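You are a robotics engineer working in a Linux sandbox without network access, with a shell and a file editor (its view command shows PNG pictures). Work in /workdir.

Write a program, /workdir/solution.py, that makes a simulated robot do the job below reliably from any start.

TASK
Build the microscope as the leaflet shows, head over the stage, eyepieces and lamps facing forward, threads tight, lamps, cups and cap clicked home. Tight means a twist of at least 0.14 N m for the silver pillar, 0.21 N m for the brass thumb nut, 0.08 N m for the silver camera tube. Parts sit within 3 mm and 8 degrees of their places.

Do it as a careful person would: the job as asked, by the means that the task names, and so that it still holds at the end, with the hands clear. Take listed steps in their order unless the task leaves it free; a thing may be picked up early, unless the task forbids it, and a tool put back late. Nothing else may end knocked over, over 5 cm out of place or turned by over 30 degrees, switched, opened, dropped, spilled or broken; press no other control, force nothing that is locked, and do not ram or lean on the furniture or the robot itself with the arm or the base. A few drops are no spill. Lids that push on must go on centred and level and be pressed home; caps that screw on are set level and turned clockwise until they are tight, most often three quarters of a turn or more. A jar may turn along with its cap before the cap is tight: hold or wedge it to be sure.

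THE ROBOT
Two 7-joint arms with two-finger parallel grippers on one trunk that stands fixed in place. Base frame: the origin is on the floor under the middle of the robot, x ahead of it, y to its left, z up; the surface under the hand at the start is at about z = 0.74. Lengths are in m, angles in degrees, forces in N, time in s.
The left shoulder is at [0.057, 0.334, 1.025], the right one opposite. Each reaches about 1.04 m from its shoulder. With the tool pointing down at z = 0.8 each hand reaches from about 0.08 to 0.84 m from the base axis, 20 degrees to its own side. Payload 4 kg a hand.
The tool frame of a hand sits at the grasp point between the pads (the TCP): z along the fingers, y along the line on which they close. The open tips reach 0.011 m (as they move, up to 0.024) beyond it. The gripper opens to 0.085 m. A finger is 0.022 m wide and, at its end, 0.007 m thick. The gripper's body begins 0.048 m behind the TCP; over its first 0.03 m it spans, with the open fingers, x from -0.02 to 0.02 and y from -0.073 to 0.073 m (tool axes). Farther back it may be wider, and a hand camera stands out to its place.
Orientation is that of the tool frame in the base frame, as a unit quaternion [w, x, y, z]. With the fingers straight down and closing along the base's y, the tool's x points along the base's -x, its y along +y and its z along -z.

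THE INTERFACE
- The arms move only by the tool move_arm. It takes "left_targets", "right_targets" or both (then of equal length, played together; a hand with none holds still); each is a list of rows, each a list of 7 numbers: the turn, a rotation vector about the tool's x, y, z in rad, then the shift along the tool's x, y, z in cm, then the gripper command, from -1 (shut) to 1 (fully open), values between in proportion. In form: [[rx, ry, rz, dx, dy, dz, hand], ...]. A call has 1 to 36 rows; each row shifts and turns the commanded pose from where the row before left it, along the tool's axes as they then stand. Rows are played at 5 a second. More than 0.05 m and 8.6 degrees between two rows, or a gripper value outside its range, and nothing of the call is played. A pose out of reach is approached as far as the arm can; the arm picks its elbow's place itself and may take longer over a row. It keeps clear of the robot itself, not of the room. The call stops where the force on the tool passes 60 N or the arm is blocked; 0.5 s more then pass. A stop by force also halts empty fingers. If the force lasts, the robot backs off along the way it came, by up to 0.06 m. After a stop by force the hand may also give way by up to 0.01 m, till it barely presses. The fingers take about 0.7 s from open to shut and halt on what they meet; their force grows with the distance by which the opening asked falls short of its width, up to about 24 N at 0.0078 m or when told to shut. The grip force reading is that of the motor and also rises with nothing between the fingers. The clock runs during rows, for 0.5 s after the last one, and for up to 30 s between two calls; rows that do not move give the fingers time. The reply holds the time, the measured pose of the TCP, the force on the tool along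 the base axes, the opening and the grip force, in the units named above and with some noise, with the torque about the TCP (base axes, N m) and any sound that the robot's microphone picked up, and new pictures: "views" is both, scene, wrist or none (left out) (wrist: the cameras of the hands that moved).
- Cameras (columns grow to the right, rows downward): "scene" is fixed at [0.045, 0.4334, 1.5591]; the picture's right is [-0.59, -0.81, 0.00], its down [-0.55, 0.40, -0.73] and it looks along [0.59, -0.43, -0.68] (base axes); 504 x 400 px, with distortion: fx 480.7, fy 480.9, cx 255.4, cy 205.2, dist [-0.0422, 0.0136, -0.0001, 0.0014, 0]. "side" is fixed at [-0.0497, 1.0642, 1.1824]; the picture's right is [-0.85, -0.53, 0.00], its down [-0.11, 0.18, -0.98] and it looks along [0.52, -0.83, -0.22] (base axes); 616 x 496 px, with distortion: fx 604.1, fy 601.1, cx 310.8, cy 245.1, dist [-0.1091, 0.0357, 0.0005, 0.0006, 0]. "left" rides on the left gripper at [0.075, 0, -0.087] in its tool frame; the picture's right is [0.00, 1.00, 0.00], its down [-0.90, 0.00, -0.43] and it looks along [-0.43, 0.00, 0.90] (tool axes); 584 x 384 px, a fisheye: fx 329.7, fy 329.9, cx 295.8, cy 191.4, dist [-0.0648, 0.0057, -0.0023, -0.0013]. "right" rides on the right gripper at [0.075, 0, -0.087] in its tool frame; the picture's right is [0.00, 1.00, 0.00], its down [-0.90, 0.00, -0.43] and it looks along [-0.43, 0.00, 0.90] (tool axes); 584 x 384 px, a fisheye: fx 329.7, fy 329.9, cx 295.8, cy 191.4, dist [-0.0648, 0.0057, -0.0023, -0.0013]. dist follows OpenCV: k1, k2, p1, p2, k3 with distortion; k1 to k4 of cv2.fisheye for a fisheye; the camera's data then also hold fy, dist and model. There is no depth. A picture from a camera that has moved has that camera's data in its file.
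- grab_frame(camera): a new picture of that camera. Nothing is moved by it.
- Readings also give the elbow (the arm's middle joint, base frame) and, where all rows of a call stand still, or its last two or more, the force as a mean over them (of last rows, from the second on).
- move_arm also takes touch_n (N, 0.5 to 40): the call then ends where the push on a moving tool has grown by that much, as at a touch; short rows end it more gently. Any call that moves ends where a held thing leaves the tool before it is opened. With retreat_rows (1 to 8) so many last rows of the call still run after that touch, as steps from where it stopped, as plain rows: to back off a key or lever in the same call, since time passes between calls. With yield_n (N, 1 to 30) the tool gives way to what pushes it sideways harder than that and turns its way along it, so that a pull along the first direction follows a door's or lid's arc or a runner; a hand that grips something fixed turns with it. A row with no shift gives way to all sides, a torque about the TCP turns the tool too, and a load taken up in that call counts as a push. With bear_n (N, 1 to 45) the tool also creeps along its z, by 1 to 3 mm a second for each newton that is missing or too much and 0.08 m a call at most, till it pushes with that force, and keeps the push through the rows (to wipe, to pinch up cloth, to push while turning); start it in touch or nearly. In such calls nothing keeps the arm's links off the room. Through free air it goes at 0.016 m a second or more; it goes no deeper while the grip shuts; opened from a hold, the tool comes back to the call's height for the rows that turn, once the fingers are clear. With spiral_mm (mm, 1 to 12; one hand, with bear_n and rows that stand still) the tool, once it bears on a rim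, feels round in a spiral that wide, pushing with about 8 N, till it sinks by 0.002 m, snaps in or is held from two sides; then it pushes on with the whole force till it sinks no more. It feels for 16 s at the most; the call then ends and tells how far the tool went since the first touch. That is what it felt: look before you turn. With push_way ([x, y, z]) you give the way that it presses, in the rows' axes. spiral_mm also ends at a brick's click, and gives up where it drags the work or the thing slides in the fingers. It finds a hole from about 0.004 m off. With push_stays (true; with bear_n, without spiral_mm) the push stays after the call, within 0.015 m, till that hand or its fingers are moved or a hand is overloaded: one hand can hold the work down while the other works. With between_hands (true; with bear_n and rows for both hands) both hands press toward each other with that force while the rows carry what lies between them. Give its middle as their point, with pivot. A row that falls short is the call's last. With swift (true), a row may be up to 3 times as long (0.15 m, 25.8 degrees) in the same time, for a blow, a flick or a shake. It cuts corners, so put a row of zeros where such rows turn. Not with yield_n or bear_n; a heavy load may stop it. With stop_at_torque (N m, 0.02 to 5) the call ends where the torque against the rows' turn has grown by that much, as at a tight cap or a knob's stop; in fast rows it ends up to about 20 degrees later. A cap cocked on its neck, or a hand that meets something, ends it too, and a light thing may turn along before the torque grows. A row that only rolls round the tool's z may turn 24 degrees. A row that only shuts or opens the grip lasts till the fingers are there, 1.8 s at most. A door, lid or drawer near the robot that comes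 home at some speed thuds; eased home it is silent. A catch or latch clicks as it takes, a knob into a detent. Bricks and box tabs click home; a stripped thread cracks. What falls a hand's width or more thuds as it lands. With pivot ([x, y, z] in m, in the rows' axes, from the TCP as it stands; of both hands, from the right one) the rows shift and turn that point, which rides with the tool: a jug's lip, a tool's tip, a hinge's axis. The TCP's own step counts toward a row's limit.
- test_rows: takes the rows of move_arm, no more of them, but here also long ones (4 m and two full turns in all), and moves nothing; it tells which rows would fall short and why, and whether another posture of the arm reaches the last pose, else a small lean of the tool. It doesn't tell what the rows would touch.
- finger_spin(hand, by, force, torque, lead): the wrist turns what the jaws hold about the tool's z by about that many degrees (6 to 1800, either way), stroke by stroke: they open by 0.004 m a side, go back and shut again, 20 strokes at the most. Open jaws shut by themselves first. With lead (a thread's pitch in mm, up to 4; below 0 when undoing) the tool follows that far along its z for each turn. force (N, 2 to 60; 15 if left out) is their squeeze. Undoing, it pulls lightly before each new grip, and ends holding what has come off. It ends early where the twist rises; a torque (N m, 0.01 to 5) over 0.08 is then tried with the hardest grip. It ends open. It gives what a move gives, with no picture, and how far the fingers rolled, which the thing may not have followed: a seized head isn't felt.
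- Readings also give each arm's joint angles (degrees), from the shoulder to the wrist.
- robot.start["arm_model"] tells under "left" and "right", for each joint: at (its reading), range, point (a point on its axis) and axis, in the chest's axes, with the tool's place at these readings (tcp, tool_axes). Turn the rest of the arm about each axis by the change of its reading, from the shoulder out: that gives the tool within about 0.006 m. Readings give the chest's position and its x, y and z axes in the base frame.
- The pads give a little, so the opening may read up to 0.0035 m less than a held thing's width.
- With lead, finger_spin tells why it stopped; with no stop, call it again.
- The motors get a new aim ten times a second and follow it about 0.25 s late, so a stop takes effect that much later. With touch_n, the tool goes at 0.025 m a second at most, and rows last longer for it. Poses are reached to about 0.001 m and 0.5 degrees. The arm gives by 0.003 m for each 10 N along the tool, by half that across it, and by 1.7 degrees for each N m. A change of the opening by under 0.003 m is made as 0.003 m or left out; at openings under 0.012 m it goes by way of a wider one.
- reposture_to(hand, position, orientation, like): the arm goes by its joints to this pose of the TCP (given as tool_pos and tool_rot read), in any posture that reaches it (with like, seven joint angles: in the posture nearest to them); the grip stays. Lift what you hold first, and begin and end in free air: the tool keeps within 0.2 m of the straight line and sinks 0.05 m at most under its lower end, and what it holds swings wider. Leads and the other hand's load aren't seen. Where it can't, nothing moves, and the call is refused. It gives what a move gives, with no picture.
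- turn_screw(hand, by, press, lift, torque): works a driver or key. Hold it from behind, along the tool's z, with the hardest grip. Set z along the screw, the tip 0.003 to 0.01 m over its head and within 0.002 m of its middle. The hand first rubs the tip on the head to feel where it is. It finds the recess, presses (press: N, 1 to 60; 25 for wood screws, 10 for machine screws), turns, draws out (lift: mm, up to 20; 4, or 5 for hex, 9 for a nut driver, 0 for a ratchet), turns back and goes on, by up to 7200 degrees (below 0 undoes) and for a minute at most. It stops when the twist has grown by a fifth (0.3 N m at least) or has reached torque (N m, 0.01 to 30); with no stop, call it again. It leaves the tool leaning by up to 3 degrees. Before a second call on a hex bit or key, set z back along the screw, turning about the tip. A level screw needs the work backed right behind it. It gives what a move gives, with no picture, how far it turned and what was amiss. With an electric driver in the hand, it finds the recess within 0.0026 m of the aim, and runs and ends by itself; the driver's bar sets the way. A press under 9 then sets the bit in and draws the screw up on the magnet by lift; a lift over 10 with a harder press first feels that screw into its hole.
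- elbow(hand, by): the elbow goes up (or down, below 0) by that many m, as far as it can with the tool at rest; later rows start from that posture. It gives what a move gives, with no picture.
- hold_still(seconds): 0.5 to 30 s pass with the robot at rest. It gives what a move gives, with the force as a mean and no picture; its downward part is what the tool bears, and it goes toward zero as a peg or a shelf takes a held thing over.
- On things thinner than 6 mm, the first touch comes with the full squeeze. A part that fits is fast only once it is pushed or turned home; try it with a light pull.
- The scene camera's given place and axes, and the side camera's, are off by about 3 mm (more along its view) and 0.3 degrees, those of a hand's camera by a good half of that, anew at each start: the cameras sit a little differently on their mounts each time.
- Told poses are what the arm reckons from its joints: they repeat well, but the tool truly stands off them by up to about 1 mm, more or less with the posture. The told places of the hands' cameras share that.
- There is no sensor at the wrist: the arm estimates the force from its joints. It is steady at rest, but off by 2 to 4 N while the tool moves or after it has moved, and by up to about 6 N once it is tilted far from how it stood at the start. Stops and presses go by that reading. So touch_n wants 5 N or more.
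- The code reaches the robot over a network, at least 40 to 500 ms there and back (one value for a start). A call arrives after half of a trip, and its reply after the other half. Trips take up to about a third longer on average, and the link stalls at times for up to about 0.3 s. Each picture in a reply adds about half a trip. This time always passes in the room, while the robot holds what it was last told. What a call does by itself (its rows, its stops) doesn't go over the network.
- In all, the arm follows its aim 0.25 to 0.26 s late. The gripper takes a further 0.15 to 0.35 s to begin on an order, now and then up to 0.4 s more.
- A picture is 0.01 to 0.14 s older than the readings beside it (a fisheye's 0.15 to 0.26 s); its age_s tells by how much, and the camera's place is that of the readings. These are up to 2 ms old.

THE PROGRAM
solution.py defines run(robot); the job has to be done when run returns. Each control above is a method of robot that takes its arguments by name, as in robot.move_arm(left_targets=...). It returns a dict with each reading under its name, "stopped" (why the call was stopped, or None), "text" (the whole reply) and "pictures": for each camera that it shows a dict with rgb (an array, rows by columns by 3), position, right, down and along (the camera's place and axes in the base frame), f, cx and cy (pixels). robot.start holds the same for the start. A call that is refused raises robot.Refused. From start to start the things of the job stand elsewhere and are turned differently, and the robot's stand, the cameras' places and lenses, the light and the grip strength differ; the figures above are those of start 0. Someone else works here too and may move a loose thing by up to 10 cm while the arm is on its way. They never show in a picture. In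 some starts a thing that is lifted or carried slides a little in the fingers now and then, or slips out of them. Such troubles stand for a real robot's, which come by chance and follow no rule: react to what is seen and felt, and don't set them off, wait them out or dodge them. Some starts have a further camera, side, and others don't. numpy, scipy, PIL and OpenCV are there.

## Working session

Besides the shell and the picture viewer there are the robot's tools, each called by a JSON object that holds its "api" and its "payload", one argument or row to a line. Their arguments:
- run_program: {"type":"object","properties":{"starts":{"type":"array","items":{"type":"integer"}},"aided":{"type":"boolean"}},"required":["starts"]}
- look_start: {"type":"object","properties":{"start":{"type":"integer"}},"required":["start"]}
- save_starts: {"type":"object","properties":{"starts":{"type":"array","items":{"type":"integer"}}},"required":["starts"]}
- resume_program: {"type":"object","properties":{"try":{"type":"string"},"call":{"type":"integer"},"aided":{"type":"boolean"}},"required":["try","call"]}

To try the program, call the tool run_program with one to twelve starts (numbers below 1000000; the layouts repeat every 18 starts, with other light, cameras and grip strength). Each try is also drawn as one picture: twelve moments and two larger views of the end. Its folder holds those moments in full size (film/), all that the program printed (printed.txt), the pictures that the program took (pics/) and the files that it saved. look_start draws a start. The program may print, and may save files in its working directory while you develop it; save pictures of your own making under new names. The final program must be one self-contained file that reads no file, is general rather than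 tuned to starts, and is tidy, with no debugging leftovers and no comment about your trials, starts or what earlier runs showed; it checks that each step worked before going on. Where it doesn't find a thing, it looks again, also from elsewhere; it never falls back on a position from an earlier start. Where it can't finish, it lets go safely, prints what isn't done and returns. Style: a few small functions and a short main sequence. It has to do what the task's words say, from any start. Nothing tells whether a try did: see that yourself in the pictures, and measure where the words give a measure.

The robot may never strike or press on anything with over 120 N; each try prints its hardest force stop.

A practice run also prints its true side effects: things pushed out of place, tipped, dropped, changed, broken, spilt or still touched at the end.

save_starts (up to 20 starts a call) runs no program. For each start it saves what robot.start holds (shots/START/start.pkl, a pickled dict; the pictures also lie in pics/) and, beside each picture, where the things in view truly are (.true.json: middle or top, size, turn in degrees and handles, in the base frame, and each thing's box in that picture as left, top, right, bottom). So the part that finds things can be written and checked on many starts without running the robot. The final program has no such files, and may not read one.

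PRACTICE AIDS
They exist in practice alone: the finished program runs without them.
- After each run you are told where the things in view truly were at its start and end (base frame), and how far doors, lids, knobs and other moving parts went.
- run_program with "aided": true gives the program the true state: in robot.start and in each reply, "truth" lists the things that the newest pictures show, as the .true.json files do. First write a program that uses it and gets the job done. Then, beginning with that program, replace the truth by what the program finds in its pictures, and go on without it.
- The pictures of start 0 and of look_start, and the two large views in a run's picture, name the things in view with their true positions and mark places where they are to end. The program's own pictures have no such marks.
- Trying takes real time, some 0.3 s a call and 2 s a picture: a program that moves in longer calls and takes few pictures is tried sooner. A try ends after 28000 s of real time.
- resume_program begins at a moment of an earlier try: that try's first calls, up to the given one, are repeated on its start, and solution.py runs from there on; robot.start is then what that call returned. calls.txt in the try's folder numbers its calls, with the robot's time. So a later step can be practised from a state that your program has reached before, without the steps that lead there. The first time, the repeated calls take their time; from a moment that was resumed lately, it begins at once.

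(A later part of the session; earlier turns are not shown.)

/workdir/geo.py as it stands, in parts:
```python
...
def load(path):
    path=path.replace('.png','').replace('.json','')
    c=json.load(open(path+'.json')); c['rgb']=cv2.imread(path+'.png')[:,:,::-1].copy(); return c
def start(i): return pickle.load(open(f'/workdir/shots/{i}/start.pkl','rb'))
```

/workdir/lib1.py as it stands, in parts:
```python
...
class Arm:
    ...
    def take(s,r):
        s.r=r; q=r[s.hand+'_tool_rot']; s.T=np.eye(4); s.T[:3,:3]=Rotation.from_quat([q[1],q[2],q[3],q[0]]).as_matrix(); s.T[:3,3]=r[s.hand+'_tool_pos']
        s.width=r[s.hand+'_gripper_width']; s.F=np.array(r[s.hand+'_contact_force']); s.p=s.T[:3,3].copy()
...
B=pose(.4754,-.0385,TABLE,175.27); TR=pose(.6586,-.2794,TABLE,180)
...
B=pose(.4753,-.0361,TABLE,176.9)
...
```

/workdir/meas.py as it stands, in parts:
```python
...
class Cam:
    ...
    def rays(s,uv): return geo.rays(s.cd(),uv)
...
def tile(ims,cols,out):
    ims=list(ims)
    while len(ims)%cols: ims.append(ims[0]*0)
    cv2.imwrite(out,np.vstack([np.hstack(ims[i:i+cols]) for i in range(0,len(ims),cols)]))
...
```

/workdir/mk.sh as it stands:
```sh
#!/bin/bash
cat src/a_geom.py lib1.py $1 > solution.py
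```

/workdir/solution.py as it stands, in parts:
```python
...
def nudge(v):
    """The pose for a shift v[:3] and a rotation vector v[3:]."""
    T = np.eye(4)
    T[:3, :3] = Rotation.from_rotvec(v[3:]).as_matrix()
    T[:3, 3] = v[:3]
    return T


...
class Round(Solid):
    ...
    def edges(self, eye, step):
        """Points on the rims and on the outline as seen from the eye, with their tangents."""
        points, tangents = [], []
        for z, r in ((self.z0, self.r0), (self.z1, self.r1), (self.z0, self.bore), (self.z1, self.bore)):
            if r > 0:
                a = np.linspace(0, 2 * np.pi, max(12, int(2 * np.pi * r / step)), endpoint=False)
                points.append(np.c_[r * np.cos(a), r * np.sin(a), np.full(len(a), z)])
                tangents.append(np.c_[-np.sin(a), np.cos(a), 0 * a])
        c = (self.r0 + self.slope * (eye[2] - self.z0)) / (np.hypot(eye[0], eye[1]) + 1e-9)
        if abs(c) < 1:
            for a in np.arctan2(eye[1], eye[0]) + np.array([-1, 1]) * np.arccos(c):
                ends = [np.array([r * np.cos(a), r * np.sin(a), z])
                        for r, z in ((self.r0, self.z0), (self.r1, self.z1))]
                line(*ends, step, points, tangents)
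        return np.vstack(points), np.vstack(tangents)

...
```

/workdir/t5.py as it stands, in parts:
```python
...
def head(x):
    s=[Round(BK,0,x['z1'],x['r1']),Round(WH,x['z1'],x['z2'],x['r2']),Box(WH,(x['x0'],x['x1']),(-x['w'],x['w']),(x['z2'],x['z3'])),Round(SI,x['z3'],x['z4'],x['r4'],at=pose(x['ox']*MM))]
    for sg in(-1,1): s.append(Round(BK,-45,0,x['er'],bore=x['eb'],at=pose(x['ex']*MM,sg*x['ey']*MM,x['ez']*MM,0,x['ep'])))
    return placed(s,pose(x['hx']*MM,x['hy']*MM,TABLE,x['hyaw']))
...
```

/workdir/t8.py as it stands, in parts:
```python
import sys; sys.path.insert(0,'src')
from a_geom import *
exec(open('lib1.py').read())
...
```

```bash
cd /workdir; head -26 runs/015_start9/printed.txt | cut -c1-200
```

```text
air
  roll 0 yaw -176.9 Mz -0.084 +- 0.009 w 0.0459  
  roll 10 yaw 173.0 Mz -0.135 +- 0.006 w 0.0459  
  roll 10 yaw 163.0 Mz -0.086 +- 0.005 w 0.0459  
  roll -10 yaw 173.1 Mz -0.214 +- 0.006 w 0.0459  
  roll -10 yaw -177.0 Mz -0.143 +- 0.005 w 0.0459  
nut
  roll 0 yaw -177.0 Mz -0.199 +- 0.009 w 0.0316 [(0.929, -18.0)] 
  roll -10 yaw -167.1 Mz -0.198 +- 0.015 w 0.0316 [(0.929, -7.0)] 
  roll -10 yaw -157.0 Mz -0.327 +- 0.012 w 0.0316 [(0.929, 3.0)] 
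  roll -10 yaw -147.0 Mz -0.212 +- 0.011 w 0.0316 [(0.929, 13.0)] 
  roll -10 yaw -136.9 Mz -0.221 +- 0.011 w 0.0316 [(0.929, 23.0)] 
  roll 10 yaw -146.6 Mz -0.232 +- 0.025 w 0.0307 [(0.929, 18.0)] 
  roll 10 yaw -156.7 Mz -0.180 +- 0.012 w 0.0307 [(0.929, 8.0)] 
  roll 10 yaw -166.7 Mz -0.160 +- 0.016 w 0.0307 [(0.929, -2.0)] 
  roll 10 yaw -176.6 Mz -0.013 +- 0.014 w 0.0307 [(0.929, -12.0)] 
  roll 10 yaw 173.2 Mz -0.123 +- 0.014 w 0.0307 [(0.929, -22.0)] 
  roll 10 yaw 163.4 Mz -0.026 +- 0.014 w 0.0307 [(0.928, -31.0)] 
  roll 10 yaw 153.7 Mz -0.106 +- 0.024 w 0.0307 [(0.928, -41.0)] 
  roll 10 yaw 143.6 Mz -0.075 +- 0.024 w 0.0307 [(0.928, -50.0)] 
  roll 10 yaw 133.6 Mz -0.147 +- 0.018 w 0.0313 [(0.928, -60.0)] 
  roll 10 yaw 123.4 Mz -0.158 +- 0.023 w 0.0313 [(0.928, -70.0)] 
  roll 10 yaw 113.5 Mz -0.005 +- 0.027 w 0.0313 [(0.928, -79.0)] 
  roll 10 yaw 103.6 Mz -0.113 +- 0.018 w 0.0319 [(0.928, -80.0)] 
r spin 0.3 t 1573.9 p [550.1 -40.4 948.8]  F [-0.4, 1.3, -0.3] M [-0.26, 0.0, -0.09] w 48.4 0.0 ['fingers rolled: 17.0', 'strokes: 2', 'stopped: the twist at the wrist rose to the torque asked for']
[(0.928, -81.0)] [(0.893, -93.0)] [(0.761, -93.0)]
```

```bash
cd /workdir; cat > e12.py <<'EOF'
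def tr(robot,name,cam):
    r=robot.grab_frame(camera=cam); return [(t['name'][-6:],t['centre'][2],t['yaw']) for t in r.get('truth',[]) if any(n in t['name'] for n in name)]
def run(robot):
    L,R=Arm(robot,'left'),Arm(robot,'right'); t0=robot.start['clock']
    if t0<300: A,names,ts,lead=L,('pillar','base'),(0.2,0.2,0.25,0.3,0.35,0.4,0.6,1.0),1.5
    elif t0<800: A,names,ts,lead=R,('nut','focus'),(0.3,0.3,0.35,0.4,0.4,0.6),1.25
    else: A,names,ts,lead=R,('tube','head'),(0.14,0.2,0.25,0.3,0.4,0.6,1.0),1.0
    for t in ts:
        r=robot.finger_spin(hand=A.hand,by=200,force=30,torque=t,lead=lead); A.take(r)
        print(t,[l for l in r['text'].split('\n') if l.startswith(('fingers','stop','heard'))],A.p[2],tr(robot,names,A.hand),tr(robot,names,'scene'))
EOF
./mk.sh e12.py; awk '$2>768 && $2<773' runs/010_start9/calls.txt | head -3
```

```text
291 770.3 s finger_spin
292 770.4 s grab_frame
293 770.6 s grab_frame
```

{"api": "resume_program", "payload": {
  "try": "006_start9",
  "call": 89,
  "aided": true
}}

```text
start 9: the program ran to its end; ended at 390 s after 24 calls; force stops 0; side effects: none; picture: runs/016_start9/film.png
truly, at the start (base frame, m): microscope base middle [0.475, -0.039, 0.761], turned -95.0 degrees; black stage plate middle [0.658, -0.205, 0.759], turned -90.0 degrees; stage clip middle [0.733, -0.19, 0.768], turned -90.0 degrees; stage clip middle [0.733, -0.24, 0.768], turned -90.0 degrees; blue spacer sleeve middle [0.756, -0.005, 0.787], turned -141.0 degrees; red thrust ring middle [0.658, -0.28, 0.758], turned -90.0 degrees; focus arm middle [0.543, 0.183, 0.765], turned 34.0 degrees; steel washer middle [0.658, -0.35, 0.757], turned -90.0 degrees; microscope head middle [0.558, 0.391, 0.818], turned 26.0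 degrees; green eyepiece camera middle [0.56, -0.322, 0.766], turned 58.0 degrees; eyepiece middle [0.543, -0.179, 0.765], turned -91.0 degrees; eyepiece middle [0.929, -0.3, 0.765], turned 45.0 degrees; spot lamp middle [0.743, -0.3, 0.805], turned -90.0 degrees; spot lamp middle [0.743, -0.36, 0.805], turned -90.0 degrees; silver pillar middle [0.697, 0.185, 0.837], turned -94.0 degrees; brass thumb nut middle [0.461, -0.418, 0.747], turned 111.0 degrees
truly, at the end (base frame, m): microscope base middle [0.475, -0.036, 0.761], turned -93.0 degrees; black stage plate middle [0.435, -0.034, 0.765], turned -93.0 degrees; stage clip middle [0.465, -0.016, 0.766], turned -93.0 degrees; stage clip middle [0.462, -0.055, 0.766], turned -94.0 degrees; blue spacer sleeve middle [0.756, -0.005, 0.787], turned -141.0 degrees; red thrust ring middle [0.658, -0.28, 0.758], turned -90.0 degrees; focus arm middle [0.543, 0.183, 0.765], turned 34.0 degrees; steel washer middle [0.658, -0.35, 0.757], turned -90.0 degrees; microscope head middle [0.558, 0.391, 0.818], turned 26.0 degrees; green eyepiece camera middle [0.56, -0.322, 0.766], turned 58.0 degrees; eyepiece middle [0.543, -0.179, 0.765], turned -91.0 degrees; eyepiece middle [0.929, -0.3, 0.765], turned 45.0 degrees; spot lamp middle [0.743, -0.3, 0.805], turned -87.0 degrees; spot lamp middle [0.743, -0.359, 0.805], turned -90.0 degrees; silver pillar middle [0.55, -0.041, 0.859], turned -92.0 degrees; brass thumb nut middle [0.461, -0.418, 0.747], turned 111.0 degrees
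0.2 ['fingers rolled: 0.0', 'stopped: the twist at the wrist rose to the torque asked for'] 0.9086 [('e base', 0.761, -93.0), ('pillar', 0.859, -90.0)] [('e base', 0.761, -93.0), ('pillar', 0.859, -90.0)]
0.2 ['fingers rolled: 2.0', 'stopped: the twist at the wrist rose to the torque asked for'] 0.9088 [('e base', 0.761, -93.0), ('pillar', 0.859, -89.0)] [('e base', 0.761, -93.0), ('pillar', 0.859, -89.0)]
0.25 ['fingers rolled: 1.0', 'stopped: the twist at the wrist rose to the torque asked for'] 0.909 [('e base', 0.761, -93.0), ('pillar', 0.859, -90.0)] [('e base', 0.761, -93.0), ('pillar', 0.859, -90.0)]
0.3 ['fingers rolled: 1.0', 'stopped: the twist at the wrist rose to the torque asked for'] 0.9091 [('e base', 0.761, -93.0), ('pillar', 0.859, -92.0)] [('e base', 0.761, -93.0), ('pillar', 0.859, -92.0)]
0.35 ['fingers rolled: 19.0', 'stopped: the twist at the wrist rose to the torque asked for'] 0.9091 [('e base', 0.761, -93.0), ('pillar', 0.859, -92.0)] [('e base', 0.761, -93.0), ('pillar', 0.859, -92.0)]
0.4 ['fingers rolled: 39.0', 'stopped: the twist at the wrist rose to the torque asked for'] 0.9096 [('e base', 0.761, -93.0), ('pillar', 0.859, -92.0)] [('e base', 0.761, -93.0), ('pillar', 0.859, -92.0)]
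0.6 ['fingers rolled: 200.0'] 0.9103 [('e base', 0.761, -93.0), ('pillar', 0.859, -92.0)] [('e base', 0.761, -93.0), ('pillar', 0.859, -92.0)]
1.0 ['fingers rolled: 200.0'] 0.9117 [('e base', 0.761, -93.0), ('pillar', 0.859, -92.0)] [('e base', 0.761, -93.0), ('pillar', 0.859, -92.0)]
```

{"api": "resume_program", "payload": {
  "try": "013_start9",
  "call": 446,
  "aided": true
}}

```text
start 9: the program ran to its end; ended at 1190 s after 21 calls; force stops 0; side effects: sc head is still touched; picture: runs/017_start9/film.png
truly, at the start (base frame, m): microscope base middle [0.475, -0.039, 0.761], turned -95.0 degrees; black stage plate middle [0.658, -0.205, 0.759], turned -90.0 degrees; stage clip middle [0.733, -0.19, 0.768], turned -90.0 degrees; stage clip middle [0.733, -0.24, 0.768], turned -90.0 degrees; blue spacer sleeve middle [0.756, -0.005, 0.787], turned -141.0 degrees; red thrust ring middle [0.658, -0.28, 0.758], turned -90.0 degrees; focus arm middle [0.543, 0.183, 0.765], turned 34.0 degrees; steel washer middle [0.658, -0.35, 0.757], turned -90.0 degrees; microscope head middle [0.558, 0.391, 0.818], turned 26.0 degrees; green eyepiece camera middle [0.56, -0.322, 0.766], turned 58.0 degrees; eyepiece middle [0.543, -0.179, 0.765], turned -91.0 degrees; eyepiece middle [0.929, -0.3, 0.765], turned 45.0 degrees; spot lamp middle [0.743, -0.3, 0.805], turned -90.0 degrees; spot lamp middle [0.743, -0.36, 0.805], turned -90.0 degrees; silver pillar middle [0.697, 0.185, 0.837], turned -94.0 degrees; brass thumb nut middle [0.461, -0.418, 0.747], turned 111.0 degrees
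truly, at the end (base frame, m): microscope base middle [0.475, -0.036, 0.761], turned -93.0 degrees; black stage plate middle [0.435, -0.034, 0.765], turned -93.0 degrees; stage clip middle [0.464, -0.016, 0.766], turned -93.0 degrees; stage clip middle [0.462, -0.055, 0.766], turned -94.0 degrees; blue spacer sleeve middle [0.55, -0.04, 0.817], turned -176.0 degrees; red thrust ring middle [0.55, -0.041, 0.867], turned -90.0 degrees; focus arm middle [0.486, -0.038, 0.894], turned -93.0 degrees; steel washer middle [0.55, -0.041, 0.92], turned -90.0 degrees; microscope head middle [0.426, -0.036, 0.919], turned -94.0 degrees; green eyepiece camera middle [0.56, -0.322, 0.766], turned 58.0 degrees; eyepiece middle [0.543, -0.179, 0.765], turned -91.0 degrees; eyepiece middle [0.929, -0.3, 0.765], turned 45.0 degrees; spot lamp middle [0.47, 0.02, 0.773], turned -130.0 degrees; spot lamp middle [0.461, -0.102, 0.804], turned -93.0 degrees; brass thumb nut middle [0.55, -0.041, 0.929], turned -18.0 degrees; black end cap middle [0.55, -0.041, 0.947], turned 80.0 degrees
0.14 ['fingers rolled: 2.0', 'stopped: the twist at the wrist rose to the torque asked for'] 1.0072 [('e head', 0.919, -94.0)] [('e head', 0.919, -94.0)]
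0.2 ['fingers rolled: 2.0', 'stopped: the twist at the wrist rose to the torque asked for'] 1.0072 [('e head', 0.919, -94.0)] [('e head', 0.919, -94.0)]
0.25 ['fingers rolled: 1.0', 'stopped: the twist at the wrist rose to the torque asked for'] 1.007 [('e head', 0.919, -94.0)] [('e head', 0.919, -94.0)]
0.3 ['fingers rolled: 2.0', 'stopped: the twist at the wrist rose to the torque asked for'] 1.0071 [('e head', 0.919, -94.0)] [('e head', 0.919, -94.0)]
0.4 ['fingers rolled: 29.0', 'stopped: the twist at the wrist rose to the torque asked for'] 1.0075 [('e head', 0.919, -94.0)] [('e head', 0.919, -94.0)]
0.6 ['fingers rolled: 200.0'] 1.0079 [('e head', 0.919, -94.0)] [('e head', 0.919, -94.0)]
1.0 ['fingers rolled: 200.0'] 1.0082 [('e head', 0.919, -94.0)] [('e head', 0.919, -94.0)]
```

{"api": "resume_program", "payload": {
  "try": "010_start9",
  "call": 294,
  "aided": true
}}

```text
start 9: the program ran to its end; ended at 861 s after 18 calls; force stops 0; side effects: none; picture: runs/018_start9/film.png
truly, at the start (base frame, m): microscope base middle [0.475, -0.039, 0.761], turned -95.0 degrees; black stage plate middle [0.658, -0.205, 0.759], turned -90.0 degrees; stage clip middle [0.733, -0.19, 0.768], turned -90.0 degrees; stage clip middle [0.733, -0.24, 0.768], turned -90.0 degrees; blue spacer sleeve middle [0.756, -0.005, 0.787], turned -141.0 degrees; red thrust ring middle [0.658, -0.28, 0.758], turned -90.0 degrees; focus arm middle [0.543, 0.183, 0.765], turned 34.0 degrees; steel washer middle [0.658, -0.35, 0.757], turned -90.0 degrees; microscope head middle [0.558, 0.391, 0.818], turned 26.0 degrees; green eyepiece camera middle [0.56, -0.322, 0.766], turned 58.0 degrees; eyepiece middle [0.543, -0.179, 0.765], turned -91.0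 degrees; eyepiece middle [0.929, -0.3, 0.765], turned 45.0 degrees; spot lamp middle [0.743, -0.3, 0.805], turned -90.0 degrees; spot lamp middle [0.743, -0.36, 0.805], turned -90.0 degrees; silver pillar middle [0.697, 0.185, 0.837], turned -94.0 degrees; brass thumb nut middle [0.461, -0.418, 0.747], turned 111.0 degrees
truly, at the end (base frame, m): microscope base middle [0.475, -0.036, 0.761], turned -93.0 degrees; black stage plate middle [0.435, -0.034, 0.765], turned -93.0 degrees; stage clip middle [0.465, -0.016, 0.766], turned -93.0 degrees; stage clip middle [0.462, -0.055, 0.766], turned -94.0 degrees; blue spacer sleeve middle [0.551, -0.04, 0.817], turned -176.0 degrees; red thrust ring middle [0.55, -0.041, 0.867], turned -94.0 degrees; focus arm middle [0.488, -0.031, 0.894], turned -99.0 degrees; steel washer middle [0.551, -0.041, 0.92], turned -97.0 degrees; microscope head middle [0.558, 0.391, 0.818], turned 26.0 degrees; green eyepiece camera middle [0.56, -0.322, 0.766], turned 58.0 degrees; eyepiece middle [0.543, -0.179, 0.765], turned -91.0 degrees; eyepiece middle [0.929, -0.3, 0.765], turned 45.0 degrees; spot lamp middle [0.47, 0.02, 0.773], turned -130.0 degrees; spot lamp middle [0.461, -0.102, 0.804], turned -93.0 degrees; silver pillar middle [0.55, -0.041, 0.859], turned -89.0 degrees; brass thumb nut middle [0.55, -0.041, 0.928], turned -87.0 degrees
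0.3 ['fingers rolled: 2.0', 'stopped: the twist at the wrist rose to the torque asked for'] 0.9457 [('us arm', 0.894, -97.0), ('mb nut', 0.928, -34.0)] [('us arm', 0.894, -97.0), ('mb nut', 0.928, -34.0)]
0.3 ['fingers rolled: 2.0', 'stopped: the twist at the wrist rose to the torque asked for'] 0.9458 [('us arm', 0.894, -97.0), ('mb nut', 0.928, -38.0)] [('us arm', 0.894, -97.0), ('mb nut', 0.928, -38.0)]
0.35 ['fingers rolled: 1.0', 'stopped: the twist at the wrist rose to the torque asked for'] 0.9457 [('us arm', 0.894, -97.0), ('mb nut', 0.928, -50.0)] [('us arm', 0.894, -97.0), ('mb nut', 0.928, -50.0)]
0.4 ['fingers rolled: 2.0', 'stopped: the twist at the wrist rose to the torque asked for'] 0.9457 [('us arm', 0.894, -98.0), ('mb nut', 0.928, -64.0)] [('us arm', 0.894, -98.0), ('mb nut', 0.928, -64.0)]
0.4 ['fingers rolled: 1.0', 'stopped: the twist at the wrist rose to the torque asked for'] 0.9458 [('us arm', 0.894, -98.0), ('mb nut', 0.928, -71.0)] [('us arm', 0.894, -98.0), ('mb nut', 0.928, -71.0)]
0.6 ['fingers rolled: 200.0'] 0.9452 [('us arm', 0.894, -99.0), ('mb nut', 0.928, -87.0)] [('us arm', 0.894, -99.0), ('mb nut', 0.928, -87.0)]
```

```bash
cd /workdir; cp src/a_geom.py old_geom.py; sed -i "s#sys.path.insert(0,'src')##; s#from a_geom import#from old_geom import#" meas.py t8.py; sed -i 's#src/a_geom.py#old_geom.py#' mk.sh
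cat > src/a_geom.py <<'EOF'
"""Builds the microscope of the leaflet with two arms and their hand cameras.

Every part is a small model made of cylinders and boxes. The same models serve to find the parts in
the pictures, to choose grips and ways that touch nothing, and to check each step afterwards.
"""
import itertools
from dataclasses import dataclass, field

import cv2
import numpy as np
from scipy.spatial.transform import Rotation

MM = 0.001
UP = np.array([0.0, 0.0, 1.0])
TABLE = 0.74


class Trouble(Exception):
    """An action did not work out as it should."""


# ---------------------------------------------------------------- poses (4 x 4 matrices)

def pose(x=0.0, y=0.0, z=0.0, yaw=0.0, pitch=0.0, roll=0.0):
    T = np.eye(4)
    T[:3, :3] = Rotation.from_euler("ZYX", [yaw, pitch, roll], degrees=True).as_matrix()
    T[:3, 3] = x, y, z
    return T


def at(x=0.0, y=0.0, z=0.0, yaw=0.0, pitch=0.0, roll=0.0):
    """A pose given in mm."""
    return pose(x * MM, y * MM, z * MM, yaw, pitch, roll)


def nudge(v):
    """The pose for a shift v[:3] and a rotation vector v[3:]."""
    T = np.eye(4)
    T[:3, :3] = Rotation.from_rotvec(v[3:]).as_matrix()
    T[:3, 3] = v[:3]
    return T


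def turn_of(T):
    return Rotation.from_matrix(T[..., :3, :3]).as_rotvec()


def inv(T):
    return np.linalg.inv(T)


def apply(T, points):
    return np.asarray(points) @ T[:3, :3].T + T[:3, 3]


def shifted(T, by):
    T = T.copy()
    T[..., :3, 3] += by
    return T


def norm(v):
    return np.linalg.norm(v, axis=-1)


def dot(u, v):
    return (u * v).sum(-1)


def unit(v):
    return v / (norm(v)[..., None] + 1e-12)


def wrap(degrees):
    return (degrees + 180.0) % 360.0 - 180.0


def yaw_of(T):
    return float(np.degrees(np.arctan2(T[1, 0], T[0, 0])))


def angle(u, v, about=None):
    """The angle from u to v in degrees, with a sign if an axis is given."""
    across = np.cross(u, v)
    return np.degrees(np.arctan2(norm(across) if about is None else dot(across, about), dot(u, v)))


def gap(A, B):
    return norm(A[..., :3, 3] - B[..., :3, 3])


# ---------------------------------------------------------------- solids

class Round:
    """A cylinder or cone about z from z0 to z1, perhaps with a bore; sizes in mm."""

    def __init__(self, colour, z0, z1, r0, r1=None, bore=0.0, place=np.eye(4)):
        self.colour, self.place = colour, place
        self.z0, self.z1, self.bore = z0 * MM, z1 * MM, bore * MM
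        self.r0, self.r1 = r0 * MM, (r0 if r1 is None else r1) * MM
        self.slope = (self.r1 - self.r0) / (self.z1 - self.z0)
        r = max(self.r0, self.r1)
        self.low, self.high = np.array([-r, -r, self.z0]), np.array([r, r, self.z1])

    def hit(self, eye, rays):
        """How far each ray goes until it meets the solid, and the normal there."""
        depths = []
        for r, k in ((self.r0, self.slope), (self.bore or np.nan, 0.0)):
            s, ds = r + k * (eye[2] - self.z0), k * rays[:, 2]
            a = rays[:, 0] ** 2 + rays[:, 1] ** 2 - ds ** 2
            b = rays[:, :2] @ eye[:2] - s * ds
            root = np.sqrt(b * b - a * (eye[:2] @ eye[:2] - s * s))
            for t in ((-b - root) / a, (-b + root) / a):
                z = eye[2] + t * rays[:, 2]
                depths.append(np.where((z >= self.z0) & (z <= self.z1) & (t > 0), t, np.inf))
        for z, r in ((self.z0, self.r0), (self.z1, self.r1)):
            t = (z - eye[2]) / rays[:, 2]
            out = np.hypot(eye[0] + t * rays[:, 0], eye[1] + t * rays[:, 1])
            depths.append(np.where((out <= r) & (out >= self.bore) & (t > 0), t, np.inf))
        depth, face = np.min(depths, 0), np.argmin(depths, 0)
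        outward = unit((eye + depth[:, None] * rays) * [1, 1, 0])
        normal = outward * np.array([1, 1, -1, -1, 0, 0])[face, None]
        normal[:, 2] = np.array([-self.slope, -self.slope, 0, 0, -1, 1])[face]
        return depth, unit(normal)

    def edges(self, eye, step):
        """Points on the rims and on the outline as seen from the eye, with their tangents."""
        found = []
        for z, r in ((self.z0, self.r0), (self.z1, self.r1), (self.z0, self.bore), (self.z1, self.bore)):
            if r > 0:
                a = np.linspace(0, 2 * np.pi, max(12, int(2 * np.pi * r / step)), endpoint=False)
                found.append(np.c_[r * np.cos(a), r * np.sin(a), 0 * a + z, -np.sin(a), np.cos(a), 0 * a])
        c = (self.r0 + self.slope * (eye[2] - self.z0)) / (np.hypot(eye[0], eye[1]) + 1e-9)
        if abs(c) < 1:
            for a in np.arctan2(eye[1], eye[0]) + np.array([-1, 1]) * np.arccos(c):
                ends = np.outer([self.r0, self.r1], [np.cos(a), np.sin(a), 0]) + np.outer([self.z0, self.z1], UP)
                found.append(line(*ends, step))
        return np.vstack(found)

    def distance(self, p):
        """How far points are from the solid, a narrow bore counted as filled."""
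        r = np.hypot(p[..., 0], p[..., 1])
        out = np.maximum(r - self.high[0], self.bore - r if self.bore > 0.02 else -1.0)
        return outside(np.stack([out, np.maximum(self.z0 - p[..., 2], p[..., 2] - self.z1)], -1))


class Box:
    """A box between the given bounds, in mm."""

    def __init__(self, colour, xs, ys, zs, place=np.eye(4)):
        self.colour, self.place = colour, place
        self.low, self.high = np.sort(np.array([xs, ys, zs], float)).T * MM

    def hit(self, eye, rays):
        a, b = (self.low - eye) / rays, (self.high - eye) / rays
        enter, leave = np.minimum(a, b), np.maximum(a, b).min(1)
        t = enter.max(1)
        return np.where((t < leave) & (t > 0), t, np.inf), -np.sign(rays) * np.eye(3)[enter.argmax(1)]

    def edges(self, eye, step):
        found = []
        for corner in np.array(list(np.ndindex(2, 2, 2))):
            start = np.where(corner, self.high, self.low)
            found += [line(start, np.where(np.arange(3) == axis, self.high, start), step)
                      for axis in np.flatnonzero(corner == 0)]
        return np.vstack(found)

    def distance(self, p):
        return outside(np.maximum(self.low - p, p - self.high))


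def outside(excess):
    return norm(np.maximum(excess, 0)) + np.minimum(excess.max(-1), 0)


def line(a, b, step):
    n = max(1, int(norm(b - a) / step))
    return np.c_[a + np.outer((np.arange(n) + 0.5) / n, b - a), np.tile(unit(b - a), (n, 1))]


def placed(solids, T):
    """A scene: solids, each with its pose in the robot's base frame."""
    return [(solid, T @ solid.place) for solid in solids]


def ball(solid, T):
    return apply(T, (solid.low + solid.high) / 2), norm(solid.high - solid.low) / 2


def cast(scene, eye, rays):
    """For each ray the depth, the index of the solid that it meets (-1 for none) and the normal there."""
    depth, which, normal = np.full(len(rays), np.inf), np.full(len(rays), -1), np.zeros((len(rays), 3))
    with np.errstate(all="ignore"):
        for k, (solid, T) in enumerate(scene):
            centre, radius = ball(solid, T)
            offset = centre - eye
            near = np.flatnonzero(offset @ offset - np.maximum(rays @ offset, 0) ** 2 < radius ** 2)
            if len(near):
                t, n = solid.hit((eye - T[:3, 3]) @ T[:3, :3], rays[near] @ T[:3, :3])
                nearer = t < depth[near]
                near = near[nearer]
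                depth[near], which[near], normal[near] = t[nearer], k, n[nearer] @ T[:3, :3].T
    return depth, which, normal


def clearance(scene, points, radii=0.0, enough=0.03):
    """For each set of points (sets x points x 3) its distance from the scene, up to `enough`."""
    radii = np.broadcast_to(radii, points.shape[1])
    least = np.full(len(points), enough)
    middle = points.mean(1)
    spread = (norm(points - middle[:, None]) + radii).max(1)
    for solid, T in scene:
        back = inv(T)
        near = np.flatnonzero(solid.distance(apply(back, middle)) - spread < least)
        if len(near):
            least[near] = np.minimum(least[near], (solid.distance(apply(back, points[near])) - radii).min(1))
    return least


def skin(solids, step=0.008):
    """Points on the edges and walls of solids."""
    eyes = [np.array([np.cos(a), np.sin(a), 0.0]) for a in np.radians([0, 45, 90, 135])]
    points = np.vstack([apply(s.place, s.edges(eye, step)[:, :3]) for s in solids for eye in eyes])
    return points[np.unique(np.round(points / (0.6 * step)), axis=0, return_index=True)[1]]
EOF
cat > src/b_parts.py <<'EOF'


# ---------------------------------------------------------------- the things (mm; x is forward, z up)

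# Colours as they compare with the table top; the last figure tells how much a surface shines.
GREY, WHITE, PAPER = (1.0, 1.0, 1.0, 0), (1.7, 1.62, 1.48, 0), (1.5, 1.42, 1.3, 0)
BLACK, RUBBER, LENS = (0.42, 0.41, 0.41, 0), (0.66, 0.65, 0.67, 0), (0.2, 0.3, 0.45, 0)
WOOD, RED = (1.35, 0.88, 0.48, 0), (1.7, 0.5, 0.33, 0)
BLUE, GREEN = (0.28, 0.55, 1.0, 0), (0.36, 0.95, 0.62, 0)
STEEL, BRASS = (0.95, 0.92, 0.87, 1), (0.88, 0.64, 0.15, 1)
UNKNOWN = (np.nan,) * 4

BOTH = (-1, 1)
LAMP_HEAD = at(12.7, 0, 84.6, pitch=-54.3)
EYE_TUBES = [at(35, 32 * side, 147, pitch=35) for side in BOTH]

SHAPES = {
    "base": [Box(WHITE, (-115, 115), (-90, 90), (6, 22)), Round(WHITE, 22, 30, 21, place=at(-75)),
             Round(STEEL, 30, 43, 4.5, place=at(-75)), Round(BLACK, 22, 24, 34, bore=29.6, place=at(40)),
             *[Round(BLACK, 22, 22.2, 6, place=at(0, 66 * side)) for side in BOTH],
             *[Round(BLACK, 22, 22.2, 5.25, place=at(-8, 20 * side)) for side in BOTH]],
    "tray": [Box(WOOD, (-115, 35), (-115, 115), (0, 8)), Box(WOOD, (-108, -82), (-110, 110), (8, 24))],
    "foot": [Round(WOOD, 0, 8, 32), Round(WOOD, 8, 16, 4)],
    "leaflet": [Box(PAPER, (0, 3), (-210, 210), (0, 297), place=at(pitch=30))],
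    "plate": [Round(BLACK, 0, 6, 29)],
    "clip": [Round(STEEL, -13, 0, 2.5), Round(STEEL, 0, 15.3, 4.8), Round(STEEL, 15.3, 22, 6.4),
             Box(STEEL, (4, 46), (-4, 4), (5.6, 6.6))],
    "pillar": [Round(STEEL, 0, 148, 12.5), Round(STEEL, 148, 178, 4)],
    "lamp": [Round(STEEL, -10, 0, 3), Round(BLACK, 0, 26, 11), Round(BLACK, 26, 32.5, 11, 3.3),
             Round(STEEL, 32.5, 75, 3), Round(BLACK, -16.5, 0, 8.8, place=LAMP_HEAD),
             Round(BLACK, 0, 5.7, 8.8, 5, place=LAMP_HEAD)],
    "sleeve": [Round(BLUE, 0, 95, 17, bore=12.9)],
    "ring": [Round(RED, 0, 4, 20, bore=12.9)],
    "focus arm": [Round(WHITE, 0, 50, 22, bore=12.8), Box(WHITE, (15, 72), (-18.5, 18.5), (1, 48)),
                  Box(WHITE, (72, 83), (-12, 12), (2, 20)), Round(WHITE, 0, 22, 34.5, bore=26, place=at(115)),
                  *[Round(BLACK, 18.5, 35, 15, place=at(52, 0, 25, roll=90 * side)) for side in BOTH]],
    "washer": [Round(STEEL, 0, 3, 17, bore=4.3)],
    "nut": [Round(BRASS, 0, 3, 9), Round(BRASS, 3, 14, 15.8, bore=4)],
    "cap": [Round(BLACK, 0, 13, 7.9), Round(BLACK, 13, 16, 7.9, 5)],
    "head": [Round(BLACK, 0, 50, 24), Round(WHITE, 50, 90, 31), Box(WHITE, (-28, 28), (-48, 48), (90, 118)),
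             Round(STEEL, 118, 126, 11, place=at(-11)),
             *[Round(BLACK, -44, 0, 15, bore=11.8, place=mouth) for mouth in EYE_TUBES]],
    "tube": [Round(STEEL, 0, 48, 14.5, bore=11.8)],
    "camera": [Round(STEEL, 0, 19, 11.3), Round(GREEN, 19, 23, 14, 21.8), Round(GREEN, 23, 52, 21.8),
               Round(BLACK, 52, 52.2, 17)],
    "eyepiece": [Round(STEEL, 0, 20, 11.5), Round(BLACK, 20, 35, 14.3), Round(WHITE, 35, 37, 14.4),
                 Round(BLACK, 37, 44, 14.3), Round(BLACK, 44, 50, 13), Round(LENS, 50, 50.2, 9)],
    "cup": [Round(RUBBER, 0, 9.5, 16.3, bore=13.3), Round(RUBBER, 9.5, 15.7, 17.5, 18.7, bore=14)],
}
ON_TRAY = [("plate", at(0, -75, 16)), ("ring", at(0, 0, 16)), ("washer", at(0, 70, 16)),
           ("clip", at(-95, -90, 24)), ("clip", at(-95, -40, 24)),
           ("lamp", at(-95, 20, 24)), ("lamp", at(-95, 80, 24))]


def finger_reach(width):
    """How far the finger tips stand beyond the TCP at an opening."""
    return 0.0245 - 0.0575 + np.sqrt(0.0575 ** 2 - (width / 2 - 0.0057) ** 2)


def hand_shape(width):
    """The gripper at an opening, in the tool frame."""
    inner, tip = width / 2 / MM, finger_reach(width) / MM
    solids = [Box(UNKNOWN, (-19, 19), (-16, 16), (-70, -48)), Box(UNKNOWN, (-32, 32), (-40, 40), (-140, -72)),
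              Box(UNKNOWN, (62, 100), (-24, 24), (-130, -89)), Box(UNKNOWN, (-62, -30), (-22, 22), (-165, -105))]
    for s in BOTH:
        lean = np.degrees(np.arcsin((inner - 5.7) / 57.5))
        solids += [Box(UNKNOWN, (-11, 11), (s * inner, s * (inner + 7.5)), (tip - 38, tip)),
                   Box(UNKNOWN, (-8, 8), (s * (inner + 7), s * (inner + 15)), (tip - 38, tip - 12)),
                   Box(UNKNOWN, (-14, 14), (s * (inner + 1), s * (inner + 32)), (tip - 58, tip - 39)),
                   Box(UNKNOWN, (-15, 15), (-6, 6), (0, 58), place=at(0, s * 13.2, -77.8, roll=-s * lean)),
                   Box(UNKNOWN, (-12, 12), (s * (inner + 14), s * (inner / 5 + 64)), (-92, tip - 56))]
    return solids
EOF
cat > t9.py <<'EOF'
import geo,cv2,glob
exec(open('src/a_geom.py').read()+open('src/b_parts.py').read())
print([round(1000*finger_reach(w/1000),1) for w in (0,10,30,44,60,70,85)])
def draw(c,scene,k=2,crop=None):
    im=cv2.resize(np.ascontiguousarray(c['rgb'][:,:,::-1]),None,fx=k,fy=k,interpolation=cv2.INTER_CUBIC); im=(255*(im/255.)**0.6).astype(np.uint8)
    H,W=im.shape[:2]; u,v=np.meshgrid((np.arange(W)+.5)/k-.5,(np.arange(H)+.5)/k-.5)
    d,w,n=cast(scene,np.array(c['position']),geo.rays(c,np.c_[u.ravel(),v.ravel()])); w=w.reshape(H,W)
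    im[:-1,:-1][(w[1:,:-1]!=w[:-1,:-1])|(w[:-1,1:]!=w[:-1,:-1])]=(255,0,255)
    return im
def tool_of(c):
    T=np.eye(4); T[:3,:3]=np.array([c['right'],c['down'],c['along']]).T; T[:3,3]=c['position']
    C=np.eye(4); s,co=0.4306,0.9025; C[:3,:3]=np.array([[0,1,0],[-co,0,-s],[-s,0,co]]).T; C[:3,3]=[.075,0,-.087]
    return T@inv(C)
if __name__=='__main__':
    L=tool_of(geo.load('runs/013_start9/pics/487_left'))
    ims=[]
    for f,w in (('013_start9/pics/490_right',.045),('013_start9/pics/520_right',0.0),('014_start9/pics/564_right',.042)):
        c=geo.load('runs/'+f); ims.append(cv2.rotate(draw(c,placed(hand_shape(.056),L)+placed(hand_shape(w),tool_of(c)),1.4),cv2.ROTATE_180))
    c=geo.load('runs/009_start2/pics/033_right'); ims.append(cv2.rotate(draw(c,placed(hand_shape(.085),tool_of(c)),1.4),cv2.ROTATE_180))
    top=np.vstack([np.hstack(ims[:2]),np.hstack(ims[2:])])
    ims=[]
    for i in (0,7,13):
        s=geo.start(i); sc=[]
        for h in ('left','right'): sc+=placed(hand_shape(.085),tool_of(s['pictures'][h]))
        ims.append(draw(s['pictures']['scene'],sc,1.08))
    b=np.hstack(ims); b=cv2.resize(b,(top.shape[1],b.shape[0])); cv2.imwrite('v/a.png',np.vstack([top,b]))
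EOF
python t9.py
```

```text
[np.float64(24.2), np.float64(24.5), np.float64(23.7), np.float64(22.1), np.float64(19.1), np.float64(16.5), np.float64(11.2)]
```

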